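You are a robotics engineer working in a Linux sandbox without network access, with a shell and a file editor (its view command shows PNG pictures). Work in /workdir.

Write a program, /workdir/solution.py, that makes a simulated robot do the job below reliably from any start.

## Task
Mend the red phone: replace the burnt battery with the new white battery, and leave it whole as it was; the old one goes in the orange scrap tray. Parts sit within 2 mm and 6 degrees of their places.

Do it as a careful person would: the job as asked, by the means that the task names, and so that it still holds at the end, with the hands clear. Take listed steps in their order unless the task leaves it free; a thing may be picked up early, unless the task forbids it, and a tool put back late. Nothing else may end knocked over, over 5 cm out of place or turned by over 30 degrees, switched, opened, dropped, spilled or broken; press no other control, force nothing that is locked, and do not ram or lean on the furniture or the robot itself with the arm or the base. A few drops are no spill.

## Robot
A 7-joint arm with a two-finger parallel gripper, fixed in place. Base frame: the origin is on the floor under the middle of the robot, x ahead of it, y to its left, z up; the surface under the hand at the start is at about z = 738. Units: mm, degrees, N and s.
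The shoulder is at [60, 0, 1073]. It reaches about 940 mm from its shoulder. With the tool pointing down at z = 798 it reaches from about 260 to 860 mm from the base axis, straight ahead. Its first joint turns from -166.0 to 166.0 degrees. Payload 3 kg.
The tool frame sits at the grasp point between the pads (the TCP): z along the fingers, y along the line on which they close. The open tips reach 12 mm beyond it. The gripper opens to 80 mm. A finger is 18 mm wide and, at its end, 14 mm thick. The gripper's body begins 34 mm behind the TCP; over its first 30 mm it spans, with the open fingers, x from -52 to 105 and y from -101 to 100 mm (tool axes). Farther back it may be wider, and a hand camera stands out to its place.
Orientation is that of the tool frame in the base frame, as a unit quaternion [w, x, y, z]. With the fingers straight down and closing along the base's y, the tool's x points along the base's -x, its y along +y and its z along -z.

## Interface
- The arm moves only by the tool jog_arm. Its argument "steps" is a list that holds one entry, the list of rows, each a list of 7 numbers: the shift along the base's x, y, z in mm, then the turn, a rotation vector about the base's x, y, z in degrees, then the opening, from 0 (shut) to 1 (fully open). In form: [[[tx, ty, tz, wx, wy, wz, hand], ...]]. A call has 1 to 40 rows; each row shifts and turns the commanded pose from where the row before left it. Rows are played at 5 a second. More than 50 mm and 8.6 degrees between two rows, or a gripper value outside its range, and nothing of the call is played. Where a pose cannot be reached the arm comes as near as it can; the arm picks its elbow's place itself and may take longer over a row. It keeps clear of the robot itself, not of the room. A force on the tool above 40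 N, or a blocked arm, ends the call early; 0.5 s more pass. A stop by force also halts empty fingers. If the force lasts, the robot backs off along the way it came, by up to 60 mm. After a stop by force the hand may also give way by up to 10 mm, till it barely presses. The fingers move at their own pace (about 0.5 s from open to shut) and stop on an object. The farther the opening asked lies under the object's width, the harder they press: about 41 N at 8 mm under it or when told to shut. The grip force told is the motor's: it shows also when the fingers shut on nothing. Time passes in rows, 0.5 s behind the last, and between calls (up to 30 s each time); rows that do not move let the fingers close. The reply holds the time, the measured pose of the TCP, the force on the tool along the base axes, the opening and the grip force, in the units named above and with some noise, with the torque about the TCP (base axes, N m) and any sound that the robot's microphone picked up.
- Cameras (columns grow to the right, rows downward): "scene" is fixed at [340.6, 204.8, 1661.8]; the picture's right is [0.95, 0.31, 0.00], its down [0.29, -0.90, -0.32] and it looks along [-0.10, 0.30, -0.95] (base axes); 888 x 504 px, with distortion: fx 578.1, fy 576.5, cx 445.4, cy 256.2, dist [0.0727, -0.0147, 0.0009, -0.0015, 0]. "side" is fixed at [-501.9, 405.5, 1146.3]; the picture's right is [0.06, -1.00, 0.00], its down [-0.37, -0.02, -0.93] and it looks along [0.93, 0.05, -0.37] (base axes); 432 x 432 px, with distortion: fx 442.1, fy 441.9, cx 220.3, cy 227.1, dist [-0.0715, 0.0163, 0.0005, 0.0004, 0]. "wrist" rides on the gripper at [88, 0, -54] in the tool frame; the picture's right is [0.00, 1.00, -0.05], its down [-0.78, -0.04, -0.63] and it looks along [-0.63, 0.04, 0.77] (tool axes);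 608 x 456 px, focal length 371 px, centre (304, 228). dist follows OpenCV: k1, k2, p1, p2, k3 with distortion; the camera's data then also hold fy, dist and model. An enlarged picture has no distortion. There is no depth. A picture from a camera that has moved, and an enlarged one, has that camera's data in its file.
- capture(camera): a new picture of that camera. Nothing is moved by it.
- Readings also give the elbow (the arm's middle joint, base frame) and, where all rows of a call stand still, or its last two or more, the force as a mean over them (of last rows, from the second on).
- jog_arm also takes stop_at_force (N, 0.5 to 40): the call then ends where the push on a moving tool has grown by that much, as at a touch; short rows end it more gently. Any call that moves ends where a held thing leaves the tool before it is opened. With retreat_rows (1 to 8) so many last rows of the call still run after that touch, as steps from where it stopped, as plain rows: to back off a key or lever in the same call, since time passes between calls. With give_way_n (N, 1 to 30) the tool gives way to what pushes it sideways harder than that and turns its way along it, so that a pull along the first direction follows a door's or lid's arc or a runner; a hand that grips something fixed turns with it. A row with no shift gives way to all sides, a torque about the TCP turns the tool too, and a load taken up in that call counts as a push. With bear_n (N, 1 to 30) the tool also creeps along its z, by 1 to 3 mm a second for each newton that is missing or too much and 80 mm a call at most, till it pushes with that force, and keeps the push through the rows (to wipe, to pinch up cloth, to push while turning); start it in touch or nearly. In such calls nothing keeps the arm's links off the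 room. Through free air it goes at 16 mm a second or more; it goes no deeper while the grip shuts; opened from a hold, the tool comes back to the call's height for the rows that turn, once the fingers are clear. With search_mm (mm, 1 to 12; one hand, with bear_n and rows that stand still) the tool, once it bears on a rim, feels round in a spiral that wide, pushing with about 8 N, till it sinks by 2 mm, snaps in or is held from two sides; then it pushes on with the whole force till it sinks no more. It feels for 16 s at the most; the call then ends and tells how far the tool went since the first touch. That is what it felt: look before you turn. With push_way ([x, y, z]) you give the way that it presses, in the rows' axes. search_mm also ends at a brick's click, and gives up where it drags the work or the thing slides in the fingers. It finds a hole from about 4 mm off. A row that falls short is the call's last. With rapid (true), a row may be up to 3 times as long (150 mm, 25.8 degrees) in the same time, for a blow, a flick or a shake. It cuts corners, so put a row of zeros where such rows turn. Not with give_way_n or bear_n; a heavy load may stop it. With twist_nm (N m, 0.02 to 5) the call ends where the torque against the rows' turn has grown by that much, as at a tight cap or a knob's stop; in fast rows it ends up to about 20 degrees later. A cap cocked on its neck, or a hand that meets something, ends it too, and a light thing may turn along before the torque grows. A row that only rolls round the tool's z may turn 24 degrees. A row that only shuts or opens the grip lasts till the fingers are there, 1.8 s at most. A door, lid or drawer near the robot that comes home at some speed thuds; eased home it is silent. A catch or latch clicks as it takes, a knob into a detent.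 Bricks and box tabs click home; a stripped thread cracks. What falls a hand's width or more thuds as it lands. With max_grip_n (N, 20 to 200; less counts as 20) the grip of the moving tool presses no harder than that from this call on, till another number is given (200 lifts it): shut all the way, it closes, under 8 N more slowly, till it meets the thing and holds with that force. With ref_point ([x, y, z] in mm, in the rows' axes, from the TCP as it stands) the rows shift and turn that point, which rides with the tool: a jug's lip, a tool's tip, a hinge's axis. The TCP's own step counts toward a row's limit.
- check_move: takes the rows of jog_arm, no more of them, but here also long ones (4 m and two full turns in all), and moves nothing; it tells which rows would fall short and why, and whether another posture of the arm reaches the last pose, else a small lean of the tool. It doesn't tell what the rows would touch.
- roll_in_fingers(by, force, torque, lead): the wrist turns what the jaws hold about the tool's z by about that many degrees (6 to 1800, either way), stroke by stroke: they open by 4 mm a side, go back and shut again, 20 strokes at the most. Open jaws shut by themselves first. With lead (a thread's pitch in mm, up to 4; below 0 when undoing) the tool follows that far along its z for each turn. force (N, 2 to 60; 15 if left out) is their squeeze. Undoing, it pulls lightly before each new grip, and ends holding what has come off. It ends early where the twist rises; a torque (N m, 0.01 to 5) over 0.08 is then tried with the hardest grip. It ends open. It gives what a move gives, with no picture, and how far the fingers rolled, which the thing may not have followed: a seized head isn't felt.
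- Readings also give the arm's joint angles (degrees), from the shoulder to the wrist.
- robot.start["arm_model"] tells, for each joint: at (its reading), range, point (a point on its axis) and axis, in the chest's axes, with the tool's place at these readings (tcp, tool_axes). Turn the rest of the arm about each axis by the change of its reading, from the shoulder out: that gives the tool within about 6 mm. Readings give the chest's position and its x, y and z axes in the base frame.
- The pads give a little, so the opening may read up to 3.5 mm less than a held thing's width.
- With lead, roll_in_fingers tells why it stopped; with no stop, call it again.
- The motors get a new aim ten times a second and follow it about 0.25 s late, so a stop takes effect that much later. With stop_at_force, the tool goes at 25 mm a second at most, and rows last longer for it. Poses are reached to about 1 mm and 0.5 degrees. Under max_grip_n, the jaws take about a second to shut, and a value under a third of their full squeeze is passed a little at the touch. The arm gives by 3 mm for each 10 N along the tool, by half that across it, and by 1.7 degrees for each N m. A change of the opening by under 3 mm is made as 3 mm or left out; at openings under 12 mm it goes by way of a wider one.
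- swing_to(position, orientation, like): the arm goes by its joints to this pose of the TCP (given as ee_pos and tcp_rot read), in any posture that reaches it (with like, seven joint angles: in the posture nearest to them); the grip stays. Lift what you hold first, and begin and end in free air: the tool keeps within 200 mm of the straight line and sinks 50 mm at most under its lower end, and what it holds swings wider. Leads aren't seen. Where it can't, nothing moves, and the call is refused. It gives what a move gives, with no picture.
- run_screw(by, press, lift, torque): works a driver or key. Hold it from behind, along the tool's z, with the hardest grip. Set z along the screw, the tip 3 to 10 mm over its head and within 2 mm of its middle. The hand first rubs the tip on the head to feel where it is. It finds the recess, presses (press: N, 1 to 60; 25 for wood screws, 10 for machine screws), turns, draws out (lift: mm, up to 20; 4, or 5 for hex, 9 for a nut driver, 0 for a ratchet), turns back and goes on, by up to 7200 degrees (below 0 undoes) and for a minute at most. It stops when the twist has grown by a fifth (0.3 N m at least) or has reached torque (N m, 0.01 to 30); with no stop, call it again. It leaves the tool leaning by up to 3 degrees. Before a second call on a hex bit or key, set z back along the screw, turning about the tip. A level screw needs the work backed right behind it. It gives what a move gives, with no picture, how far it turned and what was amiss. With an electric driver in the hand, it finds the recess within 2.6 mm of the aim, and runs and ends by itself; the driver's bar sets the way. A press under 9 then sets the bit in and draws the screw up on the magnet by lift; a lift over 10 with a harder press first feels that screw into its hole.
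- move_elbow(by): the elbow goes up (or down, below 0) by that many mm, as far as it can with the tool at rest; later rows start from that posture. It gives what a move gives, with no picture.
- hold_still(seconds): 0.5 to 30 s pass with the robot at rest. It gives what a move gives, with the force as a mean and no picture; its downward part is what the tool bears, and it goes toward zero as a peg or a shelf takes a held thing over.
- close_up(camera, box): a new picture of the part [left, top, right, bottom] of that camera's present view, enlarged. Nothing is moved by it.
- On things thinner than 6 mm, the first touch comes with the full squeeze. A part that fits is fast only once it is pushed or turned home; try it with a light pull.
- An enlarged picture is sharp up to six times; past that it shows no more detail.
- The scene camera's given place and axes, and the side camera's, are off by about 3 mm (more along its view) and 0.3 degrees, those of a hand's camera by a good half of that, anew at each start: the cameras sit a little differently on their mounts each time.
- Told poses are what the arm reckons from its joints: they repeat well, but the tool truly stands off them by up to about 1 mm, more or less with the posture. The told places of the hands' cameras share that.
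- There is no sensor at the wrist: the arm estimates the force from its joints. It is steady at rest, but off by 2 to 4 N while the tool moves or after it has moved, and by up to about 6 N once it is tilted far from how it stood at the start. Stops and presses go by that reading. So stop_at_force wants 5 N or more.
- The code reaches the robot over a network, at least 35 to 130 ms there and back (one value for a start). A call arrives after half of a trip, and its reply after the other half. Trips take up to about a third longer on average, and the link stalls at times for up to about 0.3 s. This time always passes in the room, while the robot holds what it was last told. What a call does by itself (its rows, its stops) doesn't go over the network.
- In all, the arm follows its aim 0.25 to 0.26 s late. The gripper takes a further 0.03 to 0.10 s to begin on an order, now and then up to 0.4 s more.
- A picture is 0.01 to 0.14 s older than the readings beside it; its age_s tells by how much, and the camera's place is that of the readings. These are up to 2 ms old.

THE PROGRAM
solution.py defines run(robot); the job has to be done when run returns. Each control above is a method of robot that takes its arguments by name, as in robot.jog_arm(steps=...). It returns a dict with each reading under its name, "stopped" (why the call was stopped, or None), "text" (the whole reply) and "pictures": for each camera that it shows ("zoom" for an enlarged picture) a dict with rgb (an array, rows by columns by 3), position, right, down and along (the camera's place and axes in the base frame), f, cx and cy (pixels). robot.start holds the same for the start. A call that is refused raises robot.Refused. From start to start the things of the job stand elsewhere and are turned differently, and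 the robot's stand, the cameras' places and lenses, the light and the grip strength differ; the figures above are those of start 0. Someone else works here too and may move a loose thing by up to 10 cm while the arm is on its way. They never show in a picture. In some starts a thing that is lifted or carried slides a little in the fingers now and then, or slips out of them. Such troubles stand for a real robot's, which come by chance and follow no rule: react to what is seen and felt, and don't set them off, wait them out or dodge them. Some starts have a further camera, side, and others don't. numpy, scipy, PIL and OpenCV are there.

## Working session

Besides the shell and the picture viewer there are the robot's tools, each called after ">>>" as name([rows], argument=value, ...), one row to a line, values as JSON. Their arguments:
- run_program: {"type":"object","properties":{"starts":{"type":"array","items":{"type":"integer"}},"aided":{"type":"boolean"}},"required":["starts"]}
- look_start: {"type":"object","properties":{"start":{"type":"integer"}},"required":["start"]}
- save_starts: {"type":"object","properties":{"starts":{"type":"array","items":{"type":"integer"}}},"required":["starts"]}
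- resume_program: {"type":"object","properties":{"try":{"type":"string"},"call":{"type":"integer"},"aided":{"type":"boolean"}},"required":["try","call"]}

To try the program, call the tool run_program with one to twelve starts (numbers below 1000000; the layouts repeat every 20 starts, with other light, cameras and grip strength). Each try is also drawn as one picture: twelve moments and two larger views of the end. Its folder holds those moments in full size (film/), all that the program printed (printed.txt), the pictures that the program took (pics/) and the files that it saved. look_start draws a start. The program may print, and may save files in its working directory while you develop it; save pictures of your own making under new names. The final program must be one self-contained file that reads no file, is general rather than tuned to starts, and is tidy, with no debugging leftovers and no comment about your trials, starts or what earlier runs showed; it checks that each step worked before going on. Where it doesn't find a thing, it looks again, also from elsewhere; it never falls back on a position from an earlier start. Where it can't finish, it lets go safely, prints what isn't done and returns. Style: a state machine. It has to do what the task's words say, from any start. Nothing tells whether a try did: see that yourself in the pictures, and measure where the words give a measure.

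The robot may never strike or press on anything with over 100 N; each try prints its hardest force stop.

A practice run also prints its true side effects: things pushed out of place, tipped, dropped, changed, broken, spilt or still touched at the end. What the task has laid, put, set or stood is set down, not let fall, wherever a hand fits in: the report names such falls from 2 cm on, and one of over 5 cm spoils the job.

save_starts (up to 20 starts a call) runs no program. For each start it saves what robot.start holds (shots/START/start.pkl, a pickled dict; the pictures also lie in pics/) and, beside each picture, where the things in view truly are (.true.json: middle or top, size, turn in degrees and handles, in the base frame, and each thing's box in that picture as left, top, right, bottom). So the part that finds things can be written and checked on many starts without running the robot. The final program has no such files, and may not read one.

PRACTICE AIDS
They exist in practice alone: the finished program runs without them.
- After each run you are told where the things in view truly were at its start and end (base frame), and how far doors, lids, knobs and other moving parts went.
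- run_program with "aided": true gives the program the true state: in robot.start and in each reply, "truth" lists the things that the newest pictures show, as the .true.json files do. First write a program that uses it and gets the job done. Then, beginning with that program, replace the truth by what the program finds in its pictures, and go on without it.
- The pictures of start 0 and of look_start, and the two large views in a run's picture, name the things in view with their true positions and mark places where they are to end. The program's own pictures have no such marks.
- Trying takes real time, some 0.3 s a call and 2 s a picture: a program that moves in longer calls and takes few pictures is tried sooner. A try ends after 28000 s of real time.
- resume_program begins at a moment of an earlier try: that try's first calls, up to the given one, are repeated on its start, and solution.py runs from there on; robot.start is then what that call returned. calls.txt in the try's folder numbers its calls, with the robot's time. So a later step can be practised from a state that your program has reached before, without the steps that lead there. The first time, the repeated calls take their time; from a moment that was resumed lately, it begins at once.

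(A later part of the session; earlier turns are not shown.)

```bash
cd /workdir && cat src/g_job.py
```

```text
# --------------------------------------------------------------------- job

@dataclass
class Grip:
    """A way to take a part."""
    hand: np.ndarray    # with the tips level with the part's top
    turn: int           # of the hand on the part, 0 or 180 degrees
    opening: float
    slant: float        # how far the part's edges then lie over and under the tips
    depth: float        # how far the tips should get down beside the lower edge
    cost: float


@dataclass
class Attempts:
    """What has been tried in the present job."""
    sought_at: list = field(default_factory=list)       # frames at which the part was not
    dragged_from: list = field(default_factory=list)    # frames at which it lay badly
    gripped_at: list = field(default_factory=list)      # hand poses of missed grips since
    failed: object = None                               # the state that failed last


class Repair:
    """The state machine: each state is a method that returns the next state.

    find_phone, measure_phone, then for each job: begin_job, [search], locate,
    [feel_seat or drag], grip, lift, and park, or scrap and check_tray, or insert,
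    press and inspect; then end_job.  After the last job comes finish.  A state that
    fails raises Trouble, which leads to recover or, after many setbacks, to give_up.
    """

    def __init__(self, robot):
        self.robot = robot
        self.arm = Arm(robot)
        self.eyes = Eyes(robot, self.arm)
        self.things = make_things()
        self.cover, self.inner, self.link, self.old, self.new, self.tray = self.things
        self.jobs = [(self.cover, self.park), (self.inner, self.park), (self.link, self.park),
                     (self.old, self.scrap), (self.new, self.insert), (self.link, self.insert),
                     (self.inner, self.insert), (self.cover, self.insert)]
        self.bench = None       # on the table under the phone, with y away from the robot
        self.floorplan = None
        self.relief = None
        self.chosen = None      # the grip for the present part
        self.held = None        # the part's frame as seen from the hand, while it is held
        self.attempts = Attempts()

    @property
    def part(self):
        """The part of the present job; the last check is about the burnt battery."""
        return self.jobs[0][0] if self.jobs else self.old

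    @property
    def placing(self):
        """The state that puts the present part where it is to go."""
        return self.jobs[0][1]

    @property
    def clear_height(self):
        """Above this, nothing on the table is in the way."""
        return self.bench[2, 3] + self.cover.scale * PHONE_TOP + 12

    def run(self):
        state = self.find_phone
        while state:
            try:
                state = state()
            except (Trouble, self.robot.Refused) as trouble:
                print(f"{self.part.name}, {state.__name__}: {trouble}")
                self.attempts.failed = state
                self.part.setbacks += 1
                state = self.recover if self.part.setbacks <= MOST_SETBACKS else self.give_up

    # States: finding the phone

    def find_phone(self):
        """Looks from afar, then makes sure from above with the hand camera."""
        cover, found = self.cover, []
        outline = Thing(cover.name, cover.size, cover.patches[:1])
        for camera in ("scene", "wrist"):
            found += outline.spot(self.eyes.look(camera), pose(UP * (TABLE_ABOUT + PHONE_TOP)),
                                  (950, 950), 4, 7, range(0, 180, 6), 4)
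        for guess in sorted(found, reverse=True)[:3]:
            if guess.score < 0.6 or apart(guess.frame, self.arm.shoulder) > REACH:
                continue
            view = self.eyes.look_down_on(self.bench_under(guess.frame) @ pose(SURVEY_SPOTS[0]))
            rough = cover.spot(view, guess.frame, (40, 40), 1.5, 4, range(0, 360, 4))[0]
            match = cover.fit([view], rough.frame, (5, 5, 0, 0, 0, 5), (5, 3, 2), 0.05)
            if min(rough.score, match.score) > 0.7 and abs(match.scale - 1) < 0.12:
                cover.frame, cover.scale = match.frame, match.scale
                return self.measure_phone
        raise Trouble("the phone is not seen")

    def measure_phone(self):
        """Close views and a touch give the phone's pose, its scale and the camera's error."""
        cover, arm, views = self.cover, self.arm, []
        stands = [cover.frame @ pose(yaw=turn) @ pose((30, 0, 60) if turn % 180 else (0, 0, 45))
                  for turn in (0, 90, 180, 270)]
        across = min(stands[1::2], key=lambda stand: abs(arm.wrist_twist(stand)))
        for stand in sorted([stands[0], across, stands[2]], key=arm.wrist_twist, reverse=True):
            arm.move(arm.eased(stand))
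            views.append(self.eyes.look())
        match = cover.fit(views, cover.frame, (5, 5, 10, 0, 0, 3), (10, 6, 3, 1.5),
                          0.05, CAMERA_PLAY)
        cover.frame, cover.scale = match.frame, match.scale

        arm.move(pose(place(cover.frame) + 25 * UP, yaw_of(arm.aim)), opening=0)
        if arm.touch(cover.frame[2, 3] + 4, beyond=15) is None:
            raise Trouble("the phone is not felt")
        top = arm.height
        arm.rise(top + 8)
        arm.set_fingers(FULL_OPEN)
        views.append(self.eyes.look())
        match = cover.fit(views, at_height(cover.frame, top), (5, 5, 0, 0, 0, 3), (5, 3, 1.5, 1),
                          0.05, CAMERA_PLAY)
        if match.score < 0.7:
            raise Trouble("the views of the phone disagree")

        self.eyes.error = match.camera_error
        for part in (cover, self.inner, self.link, self.old):
            part.scale, part.seated, part.lost = match.scale, True, False
            part.frame = part.seat = match.frame @ pose(match.scale * np.array(part.in_phone))
        self.new.scale = match.scale
        self.bench = self.bench_under(match.frame)
        return self.begin_job

    # States: taking a part

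    def begin_job(self):
        if not self.jobs:
            return self.finish
        self.new.seat = self.old.seat
        if self.part.lost:
            return self.search
        if self.placing != self.insert:
            self.survey()
        return self.locate

    def search(self):
        self.find(self.part)
        return self.end_job if self.part is self.old and self.is_scrapped() else self.locate

    def locate(self):
        """Finds the part exactly by close views, and chooses how to take it."""
        part = self.part
        self.choose_grip()
        if part.seated:
            view = self.hover(part.frame, self.chosen.turn)
            if part is self.old:
                part.first_sight = (view, part.frame)
            if part is self.old or self.looks_seated(view):
                return self.feel_seat
            part.seated = False

        turn = self.chosen.turn + 90 * len(self.attempts.sought_at)
        first = self.hover(part.frame, turn)
        aside = np.copysign(35, between(self.arm.hand, self.arm.shoulder)[1, 3])
        second = self.hover(moved(part.frame, aside * self.arm.hand[:3, 1]), turn)
        match = part.sight([first, second])
        if match.score < 0.55:
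            self.attempts.sought_at.append(part.frame)
            part.lost = True
            raise Trouble("it is not where it was")
        leans = np.abs(match.frame[2, :2]) * part.half > 0.8       # less is within the error
        part.frame = pose(place(match.frame), *(angles(match.frame) * (1, *leans)))
        self.choose_grip()
        if self.placing == self.insert and self.attempts.failed != self.press and self.is_at_seat():
            return self.press
        return self.drag if self.wants_dragging() else self.grip

    def feel_seat(self):
        """Notes by a touch how high the seated part's top is."""
        part, arm, on_top = self.part, self.arm, self.chosen.hand
        arm.move(at_height(on_top, arm.aim[2, 3]), opening=0)
        higher = arm.touch(on_top[2, 3])
        if higher is None or abs(higher) > 3:
            raise Trouble("it is not felt where it was seen")
        part.frame = part.seat = moved(part.frame, higher * UP)
        self.chosen.hand = moved(on_top, higher * UP)
        arm.rise(arm.height + 4)
        return self.grip

    def drag(self):
        """Draws the part to where the fingers can get round it, with the tips on its top."""
        part, arm = self.part, self.arm
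        part.setbacks += 1
        self.attempts.gripped_at.clear()
        self.attempts.dragged_from.append(part.frame)
        shift = self.relief.way_out(part, self.attempts.dragged_from)
        hand = self.relief.hold_for_dragging(part, shift) @ pose(yaw=self.chosen.turn)
        arm.move(at_height(hand, arm.aim[2, 3]), opening=0)
        if arm.touch(hand[2, 3] + 0.4 * tilt_of(part.frame), beyond=40) is None:
            raise Trouble("it is not felt where it was seen")
        arm.rub(shift)
        part.frame = at_height(moved(level(part.frame), shift), arm.height)
        arm.rise(self.clear_height + 10)
        return self.locate

    def grip(self):
        part, arm, chosen = self.part, self.arm, self.chosen
        least, wanted = part.grip_depth
        self.attempts.gripped_at.append(chosen.hand)
        above = 4 + chosen.slant
        start = chosen.hand @ pose(UP * above)
        arm.opening = chosen.opening
        if not part.seated:
            arm.move(at_height(start, arm.aim[2, 3]))
            if arm.feel_toward(start, step=3.5, force=8):
                raise Trouble("the hand met something")
        arm.settle(start)
        if arm.feel_toward(arm.aim @ pose(-UP * (above + wanted + chosen.slant))):
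            arm.unwedge()
        if -between(chosen.hand, arm.hand)[2, 3] < least:
            raise Trouble("a finger landed on something")
        arm.set_fingers(part.measures[1] - 2)       # so that they meet it softly
        arm.set_fingers(0, GRIP_N + 5 * min(part.setbacks, 3))
        if not -3 < arm.width - part.measures[1] < 1 + 0.3 * chosen.slant:
            raise Trouble(f"the fingers shut to {arm.width:.1f} mm")
        self.held = between(arm.hand, part.frame)
        return self.lift

    def lift(self):
        part, arm = self.part, self.arm
        part.seated = False
        if arm.feel_toward(at_height(arm.aim, arm.height + 16), step=1.2, force=MOST_PULL_N):
            self.let_go()
            raise Trouble("it does not come loose")
        self.check_hold()
        self.floorplan.vacate(part)
        self.attempts = Attempts()
        arm.rise(self.carry_height(arm.aim))
        return self.placing

    # States: putting it somewhere

    def park(self):
        for _ in range(4):
            frame = self.floorplan.parking_place(self.part, self.arm, self.held)
            self.carry_over(frame)
            self.check_hold()
            height = self.lay(frame)
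            self.floorplan.occupy(frame, self.part.half)
            if height is not None and height < 3.5:
                self.let_go()
                return self.end_job
        raise Trouble("no place was level")

    def scrap(self):
        tray, arm = self.tray, self.arm
        for _ in range(3):
            if tray.lost:
                return self.set_aside("the tray is not in sight")
            diagonal = wrap(4 * (yaw_of(tray.frame) + 45 - yaw_of(arm.aim))) / 4
            middle = pose(place(tray.frame), yaw_of(arm.aim) + diagonal)
            self.carry_over(middle @ pose((-20, 0, 0), yaw_of(self.held)))
            view, _ = self.check_hold()
            view.hide(apply(arm.hand @ self.held, self.old.box(3)))
            self.spot_tray(view, middle, (70, 70))
            if not tray.lost and apart(tray.frame, middle) < 12:
                break
        floor = at_height(tray.frame, self.bench[2, 3] + TRAY_FLOOR + self.old.measures[2])
        height = self.lay(pose(place(floor), yaw_of(arm.aim @ self.held)))
        if height is None or height > 12:
            return self.set_aside("the tray's floor is not felt")
        self.let_go()
        return self.check_tray

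    def check_tray(self):
        self.find(self.old)
        if not self.is_scrapped():
            raise Trouble("it is not seen in the tray")
        return self.end_job

    def insert(self):
        """Lays the part in its seat, trying a little to each side if it rests on a rim."""
        part, arm = self.part, self.arm
        self.carry_over(part.seat)
        _, sits_well = self.check_hold()
        if not sits_well:
            return self.set_aside("it sits badly in the fingers")
        heights = {}
        for shift in SEAT_TRIES + (None,):
            x, y = shift or min(heights, key=lambda tried: heights[tried] + 0.5 * any(tried))
            if heights:
                arm.rise(arm.height + 7)
                arm.move(moved(arm.aim, -3 * UP))
            height = heights[shift] = self.lay(part.seat @ pose((x, y, 0)))
            if height is None:
                return self.set_aside("the seat is not felt")
            if height < (4.5 if part.snaps else 1.4):
                break
        self.let_go()
        return self.press

    def press(self):
        """Presses the part home with shut fingers, till its top is as low as it was."""
        part, arm = self.part, self.arm
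        home = part.seat[2, 3]
        arm.sounds = ""
        arm.move(at_height(part.seat @ pose(yaw=self.chosen.turn), arm.aim[2, 3]), opening=0)
        at_rest = arm.force[2]
        proud = arm.touch(home, beyond=4)
        if proud is None or proud > 4.5:
            raise Trouble("it is not felt in its seat")
        touching = arm.aim
        for _ in range(16):
            pushing = arm.force[2] - at_rest
            is_home = arm.height < home + 0.35 and pushing > 8 and not part.snaps
            if is_home or "snap" in arm.sounds or pushing > MOST_PUSH_N:
                break
            arm.lean(1.2)
        arm.move(at_height(touching, arm.height - 1.5), step=2.0)
        proud = arm.height - home
        arm.rise(home + 8)
        if abs(proud) > 0.6:
            raise Trouble(f"it stands {proud:.1f} mm proud")
        return self.inspect

    def inspect(self):
        part = self.part
        if not self.looks_seated(self.hover(part.seat, self.chosen.turn)):
            raise Trouble("it does not look seated")
        part.frame, part.seated = part.seat, True
        return self.end_job

    def end_job(self):
        self.jobs.pop(0)
        self.attempts = Attempts()
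        return self.begin_job

    # States: setbacks and endings

    def recover(self):
        """Frees the hand and begins the present job anew, looking before it acts."""
        self.free_hand()
        if self.bench is None:
            bearing = LOOKOUTS[(self.cover.setbacks - 1) % len(LOOKOUTS)]
            self.arm.rise(self.arm.home[2, 3])
            self.arm.travel(self.arm.shoulder @ pose(yaw=bearing) @ pose((480, 0, 0)))
            return self.find_phone
        is_unseen = self.attempts.failed in (self.search, self.check_tray)
        is_unseen |= len(self.attempts.sought_at) >= 3
        if len(self.jobs) > 1 and self.part is self.old and is_unseen:
            self.jobs.append(self.jobs[0])      # the phone need not wait for it
            return self.end_job
        return self.begin_job

    def give_up(self):
        try:
            self.free_hand()
            self.arm.rise(self.arm.height + 80)
        except (Trouble, self.robot.Refused) as trouble:
            print(f"The hand could not be cleared: {trouble}")
        left = [f"{state.__name__} the {part.name}" for part, state in self.jobs]
        print("Not done:", ", ".join(left or ["see the burnt battery in the tray"]))

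    def finish(self):
        """Takes the hand up and looks once more."""
        self.find(self.old)
        if not self.is_scrapped():
            self.jobs.append((self.old, self.scrap))
            raise Trouble("it is no longer in the tray")
        print("The battery is replaced and the phone is whole.")

    # Helpers: looking

    def bench_under(self, cover):
        away = self.arm.bearing(cover) - 90 - yaw_of(cover)
        return cover @ pose(-UP * self.cover.scale * PHONE_TOP, 90 * round(away / 90))

    def wide_view(self, spot):
        self.arm.rise(self.clear_height + 20)
        view = self.eyes.look_down_on(self.bench @ pose(spot))
        if spot == SURVEY_SPOTS[0]:
            self.floorplan = self.floorplan or Floorplan(view, self.bench)
            self.floorplan.update(view)
        if spot == SURVEY_SPOTS[0] or self.tray.lost:
            self.spot_tray(view, self.bench, (380, 300))
        return view

    def survey(self):
        """Renews the floor plan and the tray's place."""
        for spot in SURVEY_SPOTS:
            self.wide_view(spot)
            if not (self.tray.lost and self.part is self.old):
                return
        raise Trouble("the tray is not seen anywhere")

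    def spot_tray(self, view, around, half):
        tray = self.tray
        rim = at_height(around, self.bench[2, 3] + tray.size[2])
        rough = tray.spot(view, rim, half, 3, 9, range(0, 90, 6))[0]
        tray.lost = rough.score < 0.62
        if not tray.lost:
            match = tray.fit([view], rough.frame, (8, 8, 0, 0, 0, 5), (10, 6, 3), 0.05)
            tray.frame, tray.scale = match.frame, float(np.clip(match.scale, 0.92, 1.08))

    def find(self, part):
        """Looks for the part in wide views, from one place after another."""
        def worth(match):
            if (between(self.bench, match.frame)[1, 3] > self.floorplan.back + 20
                    or apart(match.frame, self.arm.shoulder) > REACH + 50):
                return 0.0
            in_vain = sum(apart(match.frame, at) < 20 for at in self.attempts.sought_at)
            return match.score - 0.1 * in_vain

        part.lost, found = True, []
        plane = moved(self.bench, UP * (10 + part.measures[2]))
        for spot in SURVEY_SPOTS:
            found += part.spot(self.wide_view(spot), plane, (380, 280), 2, 4, range(0, 360, 6), 4)
            if max(map(worth, found)) > 0.72 and not (part is self.old and self.tray.lost):
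                break
        if part.frame is not None:      # if it leans, it may show only as a change on the bench
            known = self.blocks() + [(self.cover.seat, self.cover.half)]
            found += [Match(0.45 + 0.2 * share, pose((x, y, plane[2, 3]), yaw_of(part.frame)))
                      for share, (x, y, _) in self.floorplan.changes(known)]
        best = max(found, key=worth)
        if worth(best) < 0.45:
            raise Trouble("it is not seen anywhere")
        is_reversed = part.ends_alike and abs(yaw_of(between(part.frame, best.frame))) > 90
        part.frame, part.lost = best.frame @ pose(yaw=180 * is_reversed), False

    def hover(self, frame, turn):
        """A close view of the frame, with the hand turned on it so far as the wrist allows."""
        above = at_height(level(frame), max(frame[2, 3] + 40, self.clear_height)) @ pose(yaw=turn)
        self.arm.rise(self.clear_height)
        self.arm.move(self.arm.eased(above), opening=FULL_OPEN)
        return self.eyes.look()

    def is_scrapped(self):
        if self.tray.lost:
            return False
        return np.abs(between(self.tray.frame, self.old.frame)[:2, 3]).max() < 42 * self.tray.scale

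    def is_at_seat(self, frame=None):
        off = between(self.part.seat, self.part.frame if frame is None else frame)
        return np.hypot(*off[:2, 3]) < 1.5 and off[2, 3] < 2 and abs(yaw_of(off)) < 2.5

    def looks_seated(self, view):
        match = self.part.fit([view], self.part.seat, (2, 2, 0, 0, 0, 1), (2.5, 1.5, 1))
        return match.score > 0.5 and self.is_at_seat(match.frame)

    # Helpers: handling

    def blocks(self):
        """The tops and half sizes of the other things whose places are known."""
        return [(thing.frame, thing.half)
                for thing in self.things if thing is not self.part and not thing.lost]

    def map_relief(self):
        phone, scale = at_height(self.cover.seat, self.bench[2, 3]), self.cover.scale
        holder = [(moved(phone, UP * scale * height), scale * np.array(half))
                  for half, height in HOLDER]
        self.relief = Relief(self.floorplan, holder + self.blocks())

    def rated_grip(self, along, turn, gap, lean):
        part, arm = self.part, self.arm
        _, width, thickness = part.measures
        deep_enough = min(part.grip_depth[1], 0.75 * thickness)
        on_part = pose((part.scale * along, 0, 0), turn)
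        square = part.frame @ on_part
        hand = pose(place(square), *(angles(square) * (1, lean, lean)))
        hand = self.relief.kept_clear(hand, margin=8 + thickness)
        slant = abs(between(hand, square)[2, 1]) * width / 2
        depth = self.relief.room_under(apply(hand, finger_tracks(width, gap))).min() - slant
        tight = self.relief.room_under(apply(hand, finger_tracks(width, gap + 3))) < deep_enough

        twist = max(abs(arm.wrist_twist(frame @ on_part)) for frame in (part.frame, part.seat))
        is_out_of_view = along * np.cos(np.radians(turn)) < 0
        cost = (twist + 5 * max(twist - 150, 0) + 160 * is_out_of_view
                + 2 * self.floorplan.overhang(hand) + 3 * tilt_of(between(hand, square))
                + 3 * abs(abs(along) - part.grips[0]) + 20 * (GAP - gap)
                + 400 * np.clip(1 - depth / deep_enough, 0, 1) + 600 * tight.mean()
                + 250 * sum(apart(hand, at) < 8 for at in self.attempts.gripped_at))
        return Grip(hand, turn, width + 2 * gap, slant, depth, cost)

    def choose_grip(self):
        part = self.part
        self.map_relief()
        places, gaps = (part.grips[:1], [GAP]) if part.seated else (part.grips, [GAP, 1.5])
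        if part is self.link and apart(part.frame, part.seat) < 8:
            gaps = [0.8]        # the fingers then land on the socket's rim, and don't grip it
        grips = [self.rated_grip(*way) for way in product(places, (0, 180), gaps, (1, 0.5))]
        self.chosen = min(grips, key=lambda grip: grip.cost)

    def wants_dragging(self):
        part, attempts = self.part, self.attempts
        if part.setbacks >= MOST_SETBACKS:
            return False
        middle = np.abs(between(self.cover.seat, part.frame)[:2, 3])
        if (middle < self.cover.half).all():        # it lies on the phone
            return len(attempts.gripped_at) >= 3
        if attempts.dragged_from and not attempts.gripped_at:
            if tilt_of(part.frame) < 4 or apart(attempts.dragged_from[-1], part.frame) < 4:
                return False
        return self.chosen.depth < part.grip_depth[0] or len(attempts.gripped_at) >= 2

    def is_holding(self):
        return self.held is not None and self.arm.width > self.part.measures[1] - 4

    def check_hold(self):
        """Sees how the part sits in the fingers; gives the view and whether it sits well."""
        part, arm = self.part, self.arm
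        view = self.eyes.look()
        if not self.is_holding():
            raise Trouble("it slipped out of the fingers")
        yaw, pitch, _ = angles(self.held)
        squared = pose(place(self.held) * (1, 0, 1), 180 * round(yaw / 180), pitch)
        guesses = [self.held] + [pose((x, 0, z), pitch=dip) @ squared for x, z, dip in SLIDES]
        matches = [part.fit([view], arm.hand @ guess, (2, 0.5, 2, 1, 1.5, 0.7), (2.5, 1.5, 1, 0.7))
                   for guess in guesses]
        match = max(matches, key=lambda each: each.score + 0.03 * (each is matches[0]))
        if match.score > 0.5:
            self.held = between(arm.hand, match.frame)
        slid = abs(abs(self.held[0, 3]) - part.scale * part.grips[0])
        return view, match.score > 0.4 and slid < 8 and tilt_of(self.held) < 7

    def lowest(self, hand):
        """The lowest height of the fingers and the held part, with the hand at that pose."""
        fingertips = finger_tracks(self.part.measures[1], 0)
        return apply(hand, np.vstack([fingertips, apply(self.held, self.part.box())]))[:, 2].min()

    def carry_height(self, hand):
        return self.clear_height + max(hand[2, 3] - self.lowest(hand), 0)

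    def carry_over(self, frame):
        """Long parts go end first, so that they can't roll over an edge if they fall."""
        arm, (length, width, _) = self.arm, self.part.measures
        now, to_hand = arm.hand @ self.held, np.linalg.inv(self.held)

        def winding(stops):
            twists = [arm.wrist_twist(stop @ to_hand) for stop in (now, *stops)]
            return np.abs(np.diff(twists)).sum() + 10 * np.maximum(np.abs(twists) - 140, 0).sum()

        stops = [frame]
        if length > 2 * width and apart(now, frame) > 30:
            stops = min(([pose(place(end), heading(now, frame) + turn) for end in (now, frame)]
                         + stops for turn in (0, 180)), key=winding)
        for stop in stops:
            goal = self.relief.kept_clear(at_height(stop, frame[2, 3]) @ to_hand)
            arm.rise(max(self.carry_height(arm.aim), self.carry_height(goal)) - 2)
            arm.move(at_height(goal, self.carry_height(goal)))

    def lay(self, frame):
        """Lowers the held part till it rests; tells how far over the frame that is, or None."""
        goal = self.relief.kept_clear(frame @ np.linalg.inv(self.held))
        dip = frame[2, 3] - self.part.measures[2] - self.lowest(goal)
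        self.arm.settle(at_height(goal, self.arm.aim[2, 3]))
        height = self.arm.touch(goal[2, 3] + dip, beyond=7 + dip)
        if not self.is_holding():
            raise Trouble("it slipped out of the fingers")
        return height

    def let_go(self):
        part, arm = self.part, self.arm
        arm.rise(arm.height)
        part.frame, self.held = arm.hand @ self.held, None
        arm.withdraw(part.measures[1] + 2 * GAP, max(part.frame[2, 3], arm.height) + 7)

    def set_aside(self, reason):
        """Has the held part parked first, so that the hand can look around and take it anew."""
        if self.part.setbacks >= MOST_SETBACKS:
            raise Trouble(reason)
        print(f"{self.part.name}: {reason}")
        self.part.setbacks += 1
        self.jobs.insert(0, (self.part, self.park))
        return self.park

    def free_hand(self):
        """Sets down whatever is still held, and takes the hand up."""
        part, arm = self.part, self.arm
        if self.is_holding():
            arm.feel_toward(at_height(arm.aim, self.bench[2, 3] - 3), step=1.5)
            self.let_go()
        elif self.held is not None:
            part.frame, part.lost, self.held = arm.hand @ self.held, True, None
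        if arm.opening == 0 and arm.width > 2:
            arm.set_fingers(arm.width + 2 * GAP)
        arm.rise(arm.height + 20 if self.bench is None else max(arm.height + 10, self.clear_height))


def run(robot):
    Repair(robot).run()
```

```bash
cd /workdir && cat src/f_eyes.py src/b_arm.py; cat res.sh; ls runs | tail -12; ls runs/046_start169 runs/046_start169/pics | head -100
```

```text
# -------------------------------------------------------------------- eyes

class Eyes:
    """Takes pictures; knows how the hand camera sits and how far its data are off."""

    def __init__(self, robot, arm):
        self.robot, self.arm = robot, arm
        self.mount = between(arm.hand, View(robot.start["pictures"]["wrist"]).camera)
        self.error = np.zeros(6)

    def look(self, camera="wrist"):
        view = View(self.arm.note(self.robot.capture(camera=camera))["pictures"][camera])
        if camera == "wrist":
            view.camera = nudged(view.camera, self.error)
            view.hide_fingers(self.arm.hand, self.arm.width)
        return view

    def look_down_on(self, frame):
        """A wide view of the frame's surroundings, with its y running down the picture."""
        camera = frame @ pose(yaw=180, roll=168) @ pose((0, 0, -420))
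        self.arm.opening = FULL_OPEN
        self.arm.travel(camera @ np.linalg.inv(self.mount))
        return self.look()


class Floorplan:
    """The bare, level ground around the phone, as wide views show it."""
    HALF, STEP = (330, 240), 1.5
    BLUR = 5.0      # the ground reaches so much nearer to an edge than it looks smooth

    def __init__(self, view, bench):
        self.bench = bench
        self.points = grid(self.HALF, self.STEP)
        x, y = self.points[..., 0], self.points[..., 1]
        self.colour, smooth = self._read(view)
        regions, _ = ndimage.label(smooth)
        large = [regions == label for label, count in enumerate(np.bincount(regions.ravel()))
                 if label and count * self.STEP ** 2 > 8000]
        by_holder, nothing = (np.abs(x) < 50) & (np.abs(y) < 80), np.zeros_like(smooth)
        table = sum((region for region in large if region[by_holder].any()), nothing)
        if not table.any():
            raise Trouble("no bare table is seen around the phone")
        green = self.colour @ GREEN - np.median(self.colour[table] @ GREEN)
        self.mat = sum((region for region in large if np.median(green[region]) > 0.15
                        and np.median(self.colour[region] @ (0, 1, -1)) > 0), nothing)
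        self.ground = table | self.mat
        self.bare, self.changed = self.ground.copy(), nothing
        distance, nearest = ndimage.distance_transform_edt(~self.ground, self.STEP, True, True)
        levels = np.where(distance > self.BLUR, CLUTTER, MAT * self.mat[tuple(nearest)])
        self.levels = ndimage.grey_opening(levels, 4)
        self.back = y[table & (np.abs(x) < 50)].max()       # beyond this, things may stand tall

    def _read(self, view):
        colour, seen = view.plan(self.bench, self.HALF, self.STEP)
        colour = cv2.GaussianBlur(colour, None, 1.2)
        slope = np.hypot(cv2.Sobel(colour, -1, 1, 0), cv2.Sobel(colour, -1, 0, 1)).max(2) / 8
        smooth = seen & (slope < max(0.02, 3 * np.median(slope[seen])))
        return colour, ndimage.binary_opening(smooth, iterations=2)

    def update(self, view):
        """Bare is the ground that still looks as it did at first."""
        colour, smooth = self._read(view)
        change = colour - self.colour
        change -= np.median(change[self.ground], axis=0)
        self.changed = np.abs(change).max(2) > 0.25
        self.bare = self.ground & smooth & ~self.changed

    def beneath(self, frame, half):
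        """The cells under a rectangle."""
        points = apply(between(level(frame), self.bench), self.points)
        return (np.abs(points[..., :2]) <= half).all(2)

    def vacate(self, part):
        self.bare |= self.ground & self.beneath(part.frame, part.half + 12)

    def occupy(self, frame, half):
        self.bare &= ~self.beneath(frame, half + self.BLUR)

    def changes(self, known):
        """The three most changed places outside the known rectangles: how much, and where."""
        unknown = self.changed.astype(float)
        for frame, half in known:
            unknown[self.beneath(frame, half + self.BLUR)] = 0
        for _ in range(3):
            shares = ndimage.gaussian_filter(unknown, 12 / self.STEP, mode="constant")
            cell = np.unravel_index(shares.argmax(), shares.shape)
            yield shares[cell], apply(self.bench, self.points[cell])
            unknown[self.beneath(self.bench @ pose(self.points[cell]), 35)] = 0

    def overhang(self, hand):
        """How far the hand's body reaches beyond the free table, toward the back."""
        body = apply(between(self.bench, hand), corners(*HAND_BODY))
        return max(body[:, 1].max() - self.back, 0.0)

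    def parking_place(self, part, arm, held):
        """Where to lay the held part, so that it lies flat and the fingers fit beside it."""
        room = (self.STEP * ndimage.distance_transform_edt(self.bare)).astype(np.float32)
        x, y, _ = np.moveaxis(apply(between(arm.shoulder, self.bench), self.points), -1, 0)
        bearing, stretch = np.degrees(np.arctan2(y, x)), np.hypot(x, y) + abs(held[0, 3])
        x, y, _ = np.moveaxis(self.points, -1, 0)
        far = np.maximum(stretch + 30 - REACH, y + abs(held[0, 3]) + HAND_RADIUS - self.back)
        length, width, thickness = part.measures
        nearby, fingers = grid((75, 75), self.STEP), (FINGER[0] / 2, width / 2 + GAP + FINGER[1])
        best_cost, best = np.inf, None
        for turn in range(0, 360, 15):
            hand = pose(yaw=turn) @ np.linalg.inv(held)
            on_part = np.abs(apply(pose(yaw=-turn), nearby))[..., :2] <= (length / 2, width / 2)
            on_fingers = np.abs(apply(np.linalg.inv(hand), nearby))[..., :2] <= fingers
            footprint = (on_part.all(2) | on_fingers.all(2)).astype(np.uint8)
            margin = cv2.erode(room, footprint, borderValue=0)
            twist = wrap(bearing - yaw_of(self.bench @ hand) - WRIST_MIDDLE)
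            askew = np.abs(wrap(2 * (turn - np.degrees(np.arctan2(y, x))))) / 2
            cost = (0.5 * np.hypot(x, y) + 0.2 * np.maximum(y, 0) + 0.3 * askew
                    + 0.2 * np.abs(twist - arm.wrist_twist(arm.aim))
                    + 0.8 * np.maximum(np.abs(twist) - 110, 0) + 8 * np.maximum(far, 0)
                    - 90 * self.mat - 18 * np.sqrt(np.minimum(margin, 16)))
            cost[(far > 20) | (margin <= 0) | (np.abs(twist) > 150)] = np.inf
            cell = np.unravel_index(cost.argmin(), cost.shape)
            if cost[cell] < best_cost:
                top = self.points[cell] + UP * (thickness + MAT * self.mat[cell])
                best_cost, best = cost[cell], self.bench @ pose(top, turn)
        if best is None:
            raise Trouble("there is no free place for it")
        return best


class Relief:
    """How high things stand: the floor plan's levels, and blocks given by top and half size."""
    BODY = filling(*HAND_BODY, 8)

    def __init__(self, floorplan, blocks):
        self.plan = floorplan
        self.heights = floorplan.bench[2, 3] + floorplan.levels
        for top, half in blocks:
            inside = floorplan.beneath(top, half)
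            self.heights[inside] = np.maximum(self.heights[inside], top[2, 3])

    def under(self, points):
        cells = (apply(np.linalg.inv(self.plan.bench), points)[..., :2] + self.plan.HALF)
        cells = np.moveaxis(cells[..., ::-1], -1, 0) / self.plan.STEP
        return ndimage.map_coordinates(self.heights, cells, order=0, mode="nearest")

    def room_under(self, points):
        return points[..., 2] - self.under(points)

    def kept_clear(self, hand, margin=8.0):
        """The hand's pose, leaning no more than leaves its body clear of everything."""
        yaw, pitch, roll = angles(hand)
        for share in np.linspace(1, 0, 11):
            result = pose(place(hand), yaw, share * pitch, share * roll)
            if self.room_under(apply(result, self.BODY)).min() > margin:
                break
        return result

    def way_out(self, part, bad_places):
        """The shift that draws a part to free ground, downhill and against no step."""
        length, width, thickness = part.measures
        sole = apply(part.frame, filling((-length / 2, -width / 2, -thickness),
                                         (length / 2, width / 2, -thickness), 3))
        needed = np.array([length / 2 + 4, width / 2 + 2 * GAP + FINGER[1], 0])
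        around = apply(level(part.frame), filling(-needed, needed, 3))
        tips = np.array([apply(level(part.frame) @ pose((along, 0, 0)), finger_tracks(width, GAP))
                         for along in part.grips])
        start = np.maximum(sole[:, 2], self.under(sole))

        def cost(shift):
            passed = self.under(sole + np.linspace(0, 1, 9)[:, None, None] * shift).max(0)
            there = self.under(around + shift) - self.plan.bench[2, 3]
            bed, distance = self.under(sole + shift), np.linalg.norm(shift)
            is_hemmed_in = self.under(tips + shift).max(1).min() > np.median(bed)
            end = moved(level(part.frame), shift)
            climb = np.sqrt(np.mean(np.maximum(passed - start - 1, 0) ** 2))
            return (3 * climb + bed.std() + is_hemmed_in
                    + 0.5 * (there.std() + np.maximum(there - MAT, 0).mean())
                    + sum(apart(end, bad) < 15 for bad in bad_places)
                    + 0.03 * self.plan.overhang(end)
                    + 0.025 * distance - 4 * (part.frame[:3, 2] @ shift) / distance)

        return min((apply(pose(yaw=way), (distance, 0, 0))
                    for way in range(0, 360, 15) for distance in range(16, 90, 8)), key=cost)

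    def hold_for_dragging(self, part, shift):
        """Where on the part the shut fingertips can rest without meeting anything else."""
        tips = grid((FINGER[0] / 2 + 2, FINGER[1] + 2), 2)
        way = np.linspace(0, 1, 5)[:, None, None, None] * shift

        def cost(hand):
            blocked = self.room_under(apply(hand, tips) + way) < 1
            return blocked[0].mean() + blocked.mean() + 0.002 * apart(hand, part.frame)

        return min((level(part.frame @ pose((share * part.half[0], aside, 0)))
                    for share in (0, 0.6, -0.6) for aside in (0, 9, -9)), key=cost)

# --------------------------------------------------------------------- arm

class Arm:
    """Moves the hand and keeps track of its aim, its readings and sounds."""

    def __init__(self, robot):
        self.robot = robot
        self.reading = robot.start
        self.aim = self.home = self.hand
        self.opening = FULL_OPEN
        self.sounds = ""
        self.model = robot.start["arm_model"]
        self.chest = pose(robot.start["chest position"])
        self.chest[:3, :3] = np.transpose(robot.start["chest axes"])
        self.shoulder = self.chest @ pose(self.model["point"][0])

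    @property
    def hand(self):
        tool = pose(self.reading["ee_pos"])
        tool[:3, :3] = Rotation.from_quat(np.roll(self.reading["tcp_rot"], -1)).as_matrix()
        return tool @ TOOL_TO_HAND

    @property
    def height(self):
        return self.hand[2, 3]

    @property
    def width(self):
        return self.reading["gripper_width"]

    @property
    def force(self):
        return np.array(self.reading["force"])

    def note(self, reply):
        self.sounds += " " + str(reply.get("heard") or "")
        if "joint angles" in reply:
            self.reading = reply
        return reply

    def bearing(self, frame):
        return heading(self.shoulder, frame)

    def wrist_twist(self, frame):
        """About how far the last joint stands from the middle of its range."""
        return wrap(self.bearing(frame) - yaw_of(frame) - WRIST_MIDDLE)

    def eased(self, frame):
        """The hand's pose, turned back so far that the wrist is well within its range."""
        twist = self.wrist_twist(frame)
        return frame @ pose(yaw=twist - np.clip(twist, -130, 130))

    def _hand_at(self, joints):
        """The hand's pose at these joint angles."""
        hand, model = self.home, self.model
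        for point, axis, first, now in reversed(
                list(zip(model["point"], model["axis"], model["at"], joints))):
            pivot = self.chest @ pose(point)
            hand = nudged(pivot, (0, 0, 0, *np.multiply(axis, now - first))) @ between(pivot, hand)
        return hand

    def _is_behind_mast(self):
        """The forearm's slim part runs about 95 mm to the left of its middle line."""
        elbow = pose(self.reading["elbow"])
        forearm = elbow @ pose(yaw=heading(elbow, self.hand))
        ahead, left, _ = place(between(forearm, pose((*MAST, 0))))
        return ahead > 0 and left < 95

    def _angles(self, frame):
        """The frame's angles, with the yaw wound as the wrist can reach it."""
        result = angles(frame)
        result[0] = self.bearing(frame) - WRIST_MIDDLE - self.wrist_twist(frame)
        return result

    def _line(self, start, goal, step):
        """Hand poses from start to goal, at most step mm apart."""
        begin, end = self._angles(start), self._angles(goal)
        shift = place(goal) - place(start)
        count = int(max(np.linalg.norm(shift) / step, np.abs(end - begin).sum() / 8.0)) + 1
        return [pose(place(start) + shift * share, *(begin + (end - begin) * share))
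                for share in np.arange(1, count + 1) / count]

    def _rows(self, path):
        """The rows that lead along a list of hand poses, and the aim that they end at."""
        tool, rows = self.aim @ HAND_TO_TOOL, []
        for frame in path:
            goal = frame @ HAND_TO_TOOL
            shift = np.round(place(goal) - place(tool), 1)
            turn = Rotation.from_matrix(goal[:3, :3] @ tool[:3, :3].T)
            turn = np.round(turn.as_rotvec(degrees=True), 1)
            tool[:3, :3] = Rotation.from_rotvec(turn, degrees=True).as_matrix() @ tool[:3, :3]
            tool[:3, 3] += shift
            rows.append([*shift.tolist(), *turn.tolist(), float(self.opening / FULL_OPEN)])
        return rows, tool @ TOOL_TO_HAND

    def _follow(self, path, **options):
        """Plays a list of hand poses; tells whether a touch ended it."""
        for first in range(0, len(path), 40):
            rows, end = self._rows(path[first:first + 40])
            reply = self.note(self.robot.jog_arm(steps=[rows], **options))
            stopped = reply["stopped"] or ""
            if "row's line" in stopped:
                way, gone = place(end) - place(self.aim), place(self.hand) - place(self.aim)
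                self.aim = moved(self.aim, way * (gone @ way) / max(way @ way, 1e-6))
                return True
            if stopped:
                self.aim = self.hand
                if "stop_at_force" in options and "force" in stopped:
                    return True
                raise Trouble(stopped.split(";")[0])
            if "out of reach" in reply["text"]:
                self.aim = self.hand
                self.note(self.robot.move_elbow(by=200))
                raise Trouble("a pose was out of reach")
            self.aim = end
        return False

    def _take_up_drift(self):
        """In free air: after a touch the robot may have shifted its aim by giving way."""
        error = place(self.hand) - place(self.aim)
        self.aim = moved(self.aim, error - np.clip(error, -0.8, 0.8))

    def _swing(self, goal, joints):
        """Goes to the goal in a posture like these joint angles, if the robot finds a way."""
        tool = goal @ HAND_TO_TOOL
        turn = np.roll(Rotation.from_matrix(tool[:3, :3]).as_quat(), 1)
        try:
            self.note(self.robot.swing_to(position=place(tool).tolist(),
                                          orientation=turn.tolist(), like=list(joints)))
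        except self.robot.Refused:
            return
        self.aim = self.hand
        if self.reading["stopped"]:
            raise Trouble(self.reading["stopped"])

    def move(self, goal, step=30.0, opening=None):
        """Goes to the goal in a straight line and comes to rest."""
        if opening is not None:
            self.opening = opening
        self._follow(self._line(self.aim, goal, step) + [goal] * 2)

    def travel(self, goal):
        """Goes to a pose high over the table; by the joints if the elbow has strayed."""
        has_strayed = abs(self.reading["joint angles"][2]) > 35
        if self._is_behind_mast():
            for joints in ROUND_THE_MAST:
                self._swing(self._hand_at(joints), joints)
        if has_strayed:
            self.rise(goal[2, 3] - 120)
            last_joint = self.wrist_twist(goal) + WRIST_MIDDLE
            self._swing(goal, (self.bearing(goal), 0, 0, 120, 0, 55, last_joint))
        self.move(goal, step=40.0)

    def settle(self, goal):
        """Goes to the goal and corrects the aim till the measured pose agrees from above."""
        self.move(goal)
        for _ in range(4):
            shift = (place(goal) - place(self.hand)) * (1, 1, 0)
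            turn = wrap(yaw_of(goal) - yaw_of(self.hand))
            if np.linalg.norm(shift) <= 0.5 and abs(turn) <= 0.4:
                break
            turn *= abs(turn) > 0.3
            self.move(moved(self.aim, np.clip(0.7 * shift, -1.5, 1.5)) @ pose(yaw=0.7 * turn))

    def feel_toward(self, goal, step=0.7, force=5.0):
        """Goes slowly to the goal; tells whether something held the hand back."""
        return self._follow(self._line(self.aim, goal, step), stop_at_force=force)

    def touch(self, expected, beyond=7.0):
        """Goes down till the hand rests; tells how far over the expected height, or None."""
        for _ in range(4):
            near = at_height(self.aim, min(expected + 4, self.aim[2, 3]))
            path = (self._line(self.aim, near, 3.5)
                    + self._line(near, at_height(near, expected - beyond), 0.7))
            if not self._follow(path, stop_at_force=5.0):
                return None
            first = self.height
            self.move(at_height(self.aim, first - 1.6))
            if first - self.height < 0.8:
                break
        return self.height - expected

    def lean(self, depth):
        """Aims that much deeper, giving way to what pushes the hand sideways."""
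        self.move(moved(self.aim, np.append(np.clip(0.1 * self.force[:2], -0.5, 0.5), -depth)))

    def rub(self, shift):
        """Shifts the fingertips while they bear lightly on what is under them."""
        path = self._line(self.aim, moved(self.aim, shift), 2.0)
        self._follow([self.aim] * 3 + path + path[-1:] * 2, bear_n=DRAG_N)
        self.aim = at_height(self.aim, self.height)

    def rise(self, z):
        into_free_air = z > self.height + 3
        if self.aim[2, 3] < z:
            self.move(at_height(self.aim, z), step=12.0)
        if into_free_air:
            self._take_up_drift()

    def unwedge(self):
        """Fingers with a slanting stroke must be off the ground before they open or shut."""
        slope = abs(self.aim[2, 1])
        if slope > 0.025:
            self.move(at_height(self.aim, self.height + 1 + GAP * slope))

    def withdraw(self, opening, z):
        """Opens the fingers and draws them up to z, wider if they catch on something."""
        for wider in (0, 4, 8):
            self.set_fingers(opening + wider)
            still_gripping = self.reading["grip_force"] > 5 and self.width > self.opening
            if not (still_gripping or self.feel_toward(at_height(self.aim, z), 3.0, 10.0 + wider)):
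                self._take_up_drift()
                return
        raise Trouble("the fingers do not come free")

    def set_fingers(self, opening, squeeze=GRIP_N):
        self.opening = min(opening, FULL_OPEN)
        self._follow([self.aim] * 2, max_grip_n=squeeze)

#!/bin/bash
# res.sh 036_start118 123 -> builds solution.py for resume_program
cd /workdir; cat src/*.py | sed "s#^RESUME=None#RESUME='/workdir/runs/$1/state$2.pkl'#" > solution.py; python3 -m py_compile solution.py
045_start160
045_start161
045_start162
045_start163
046_start164
046_start165
046_start166
046_start167
046_start168
046_start169
046_start170
046_start171
runs/046_start169:
calls.txt
data.pkl
film
film.png
log.txt
pics
printed.txt
solution.py
state148.pkl
state197.pkl
state223.pkl
state41.pkl
state87.pkl

runs/046_start169/pics:
000_scene.json
000_scene.png
000_side.json
000_side.png
000_wrist.json
000_wrist.png
001_scene.json
001_scene.png
002_wrist.json
002_wrist.png
006_wrist.json
006_wrist.png
008_wrist.json
008_wrist.png
011_wrist.json
011_wrist.png
013_wrist.json
013_wrist.png
021_wrist.json
021_wrist.png
025_wrist.json
025_wrist.png
027_wrist.json
027_wrist.png
046_wrist.json
046_wrist.png
056_wrist.json
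056_wrist.png
059_wrist.json
059_wrist.png
061_wrist.json
061_wrist.png
072_wrist.json
072_wrist.png
077_wrist.json
077_wrist.png
088_wrist.json
088_wrist.png
091_wrist.json
091_wrist.png
103_wrist.json
103_wrist.png
114_wrist.json
114_wrist.png
116_wrist.json
116_wrist.png
119_wrist.json
119_wrist.png
121_wrist.json
121_wrist.png
123_wrist.json
123_wrist.png
130_wrist.json
130_wrist.png
132_wrist.json
132_wrist.png
135_wrist.json
135_wrist.png
145_wrist.json
145_wrist.png
150_wrist.json
150_wrist.png
160_wrist.json
160_wrist.png
163_wrist.json
163_wrist.png
174_wrist.json
174_wrist.png
184_wrist.json
184_wrist.png
186_wrist.json
186_wrist.png
188_wrist.json
188_wrist.png
198_wrist.json
198_wrist.png
204_wrist.json
204_wrist.png
216_wrist.json
216_wrist.png
218_wrist.json
218_wrist.png
229_wrist.json
229_wrist.png
```

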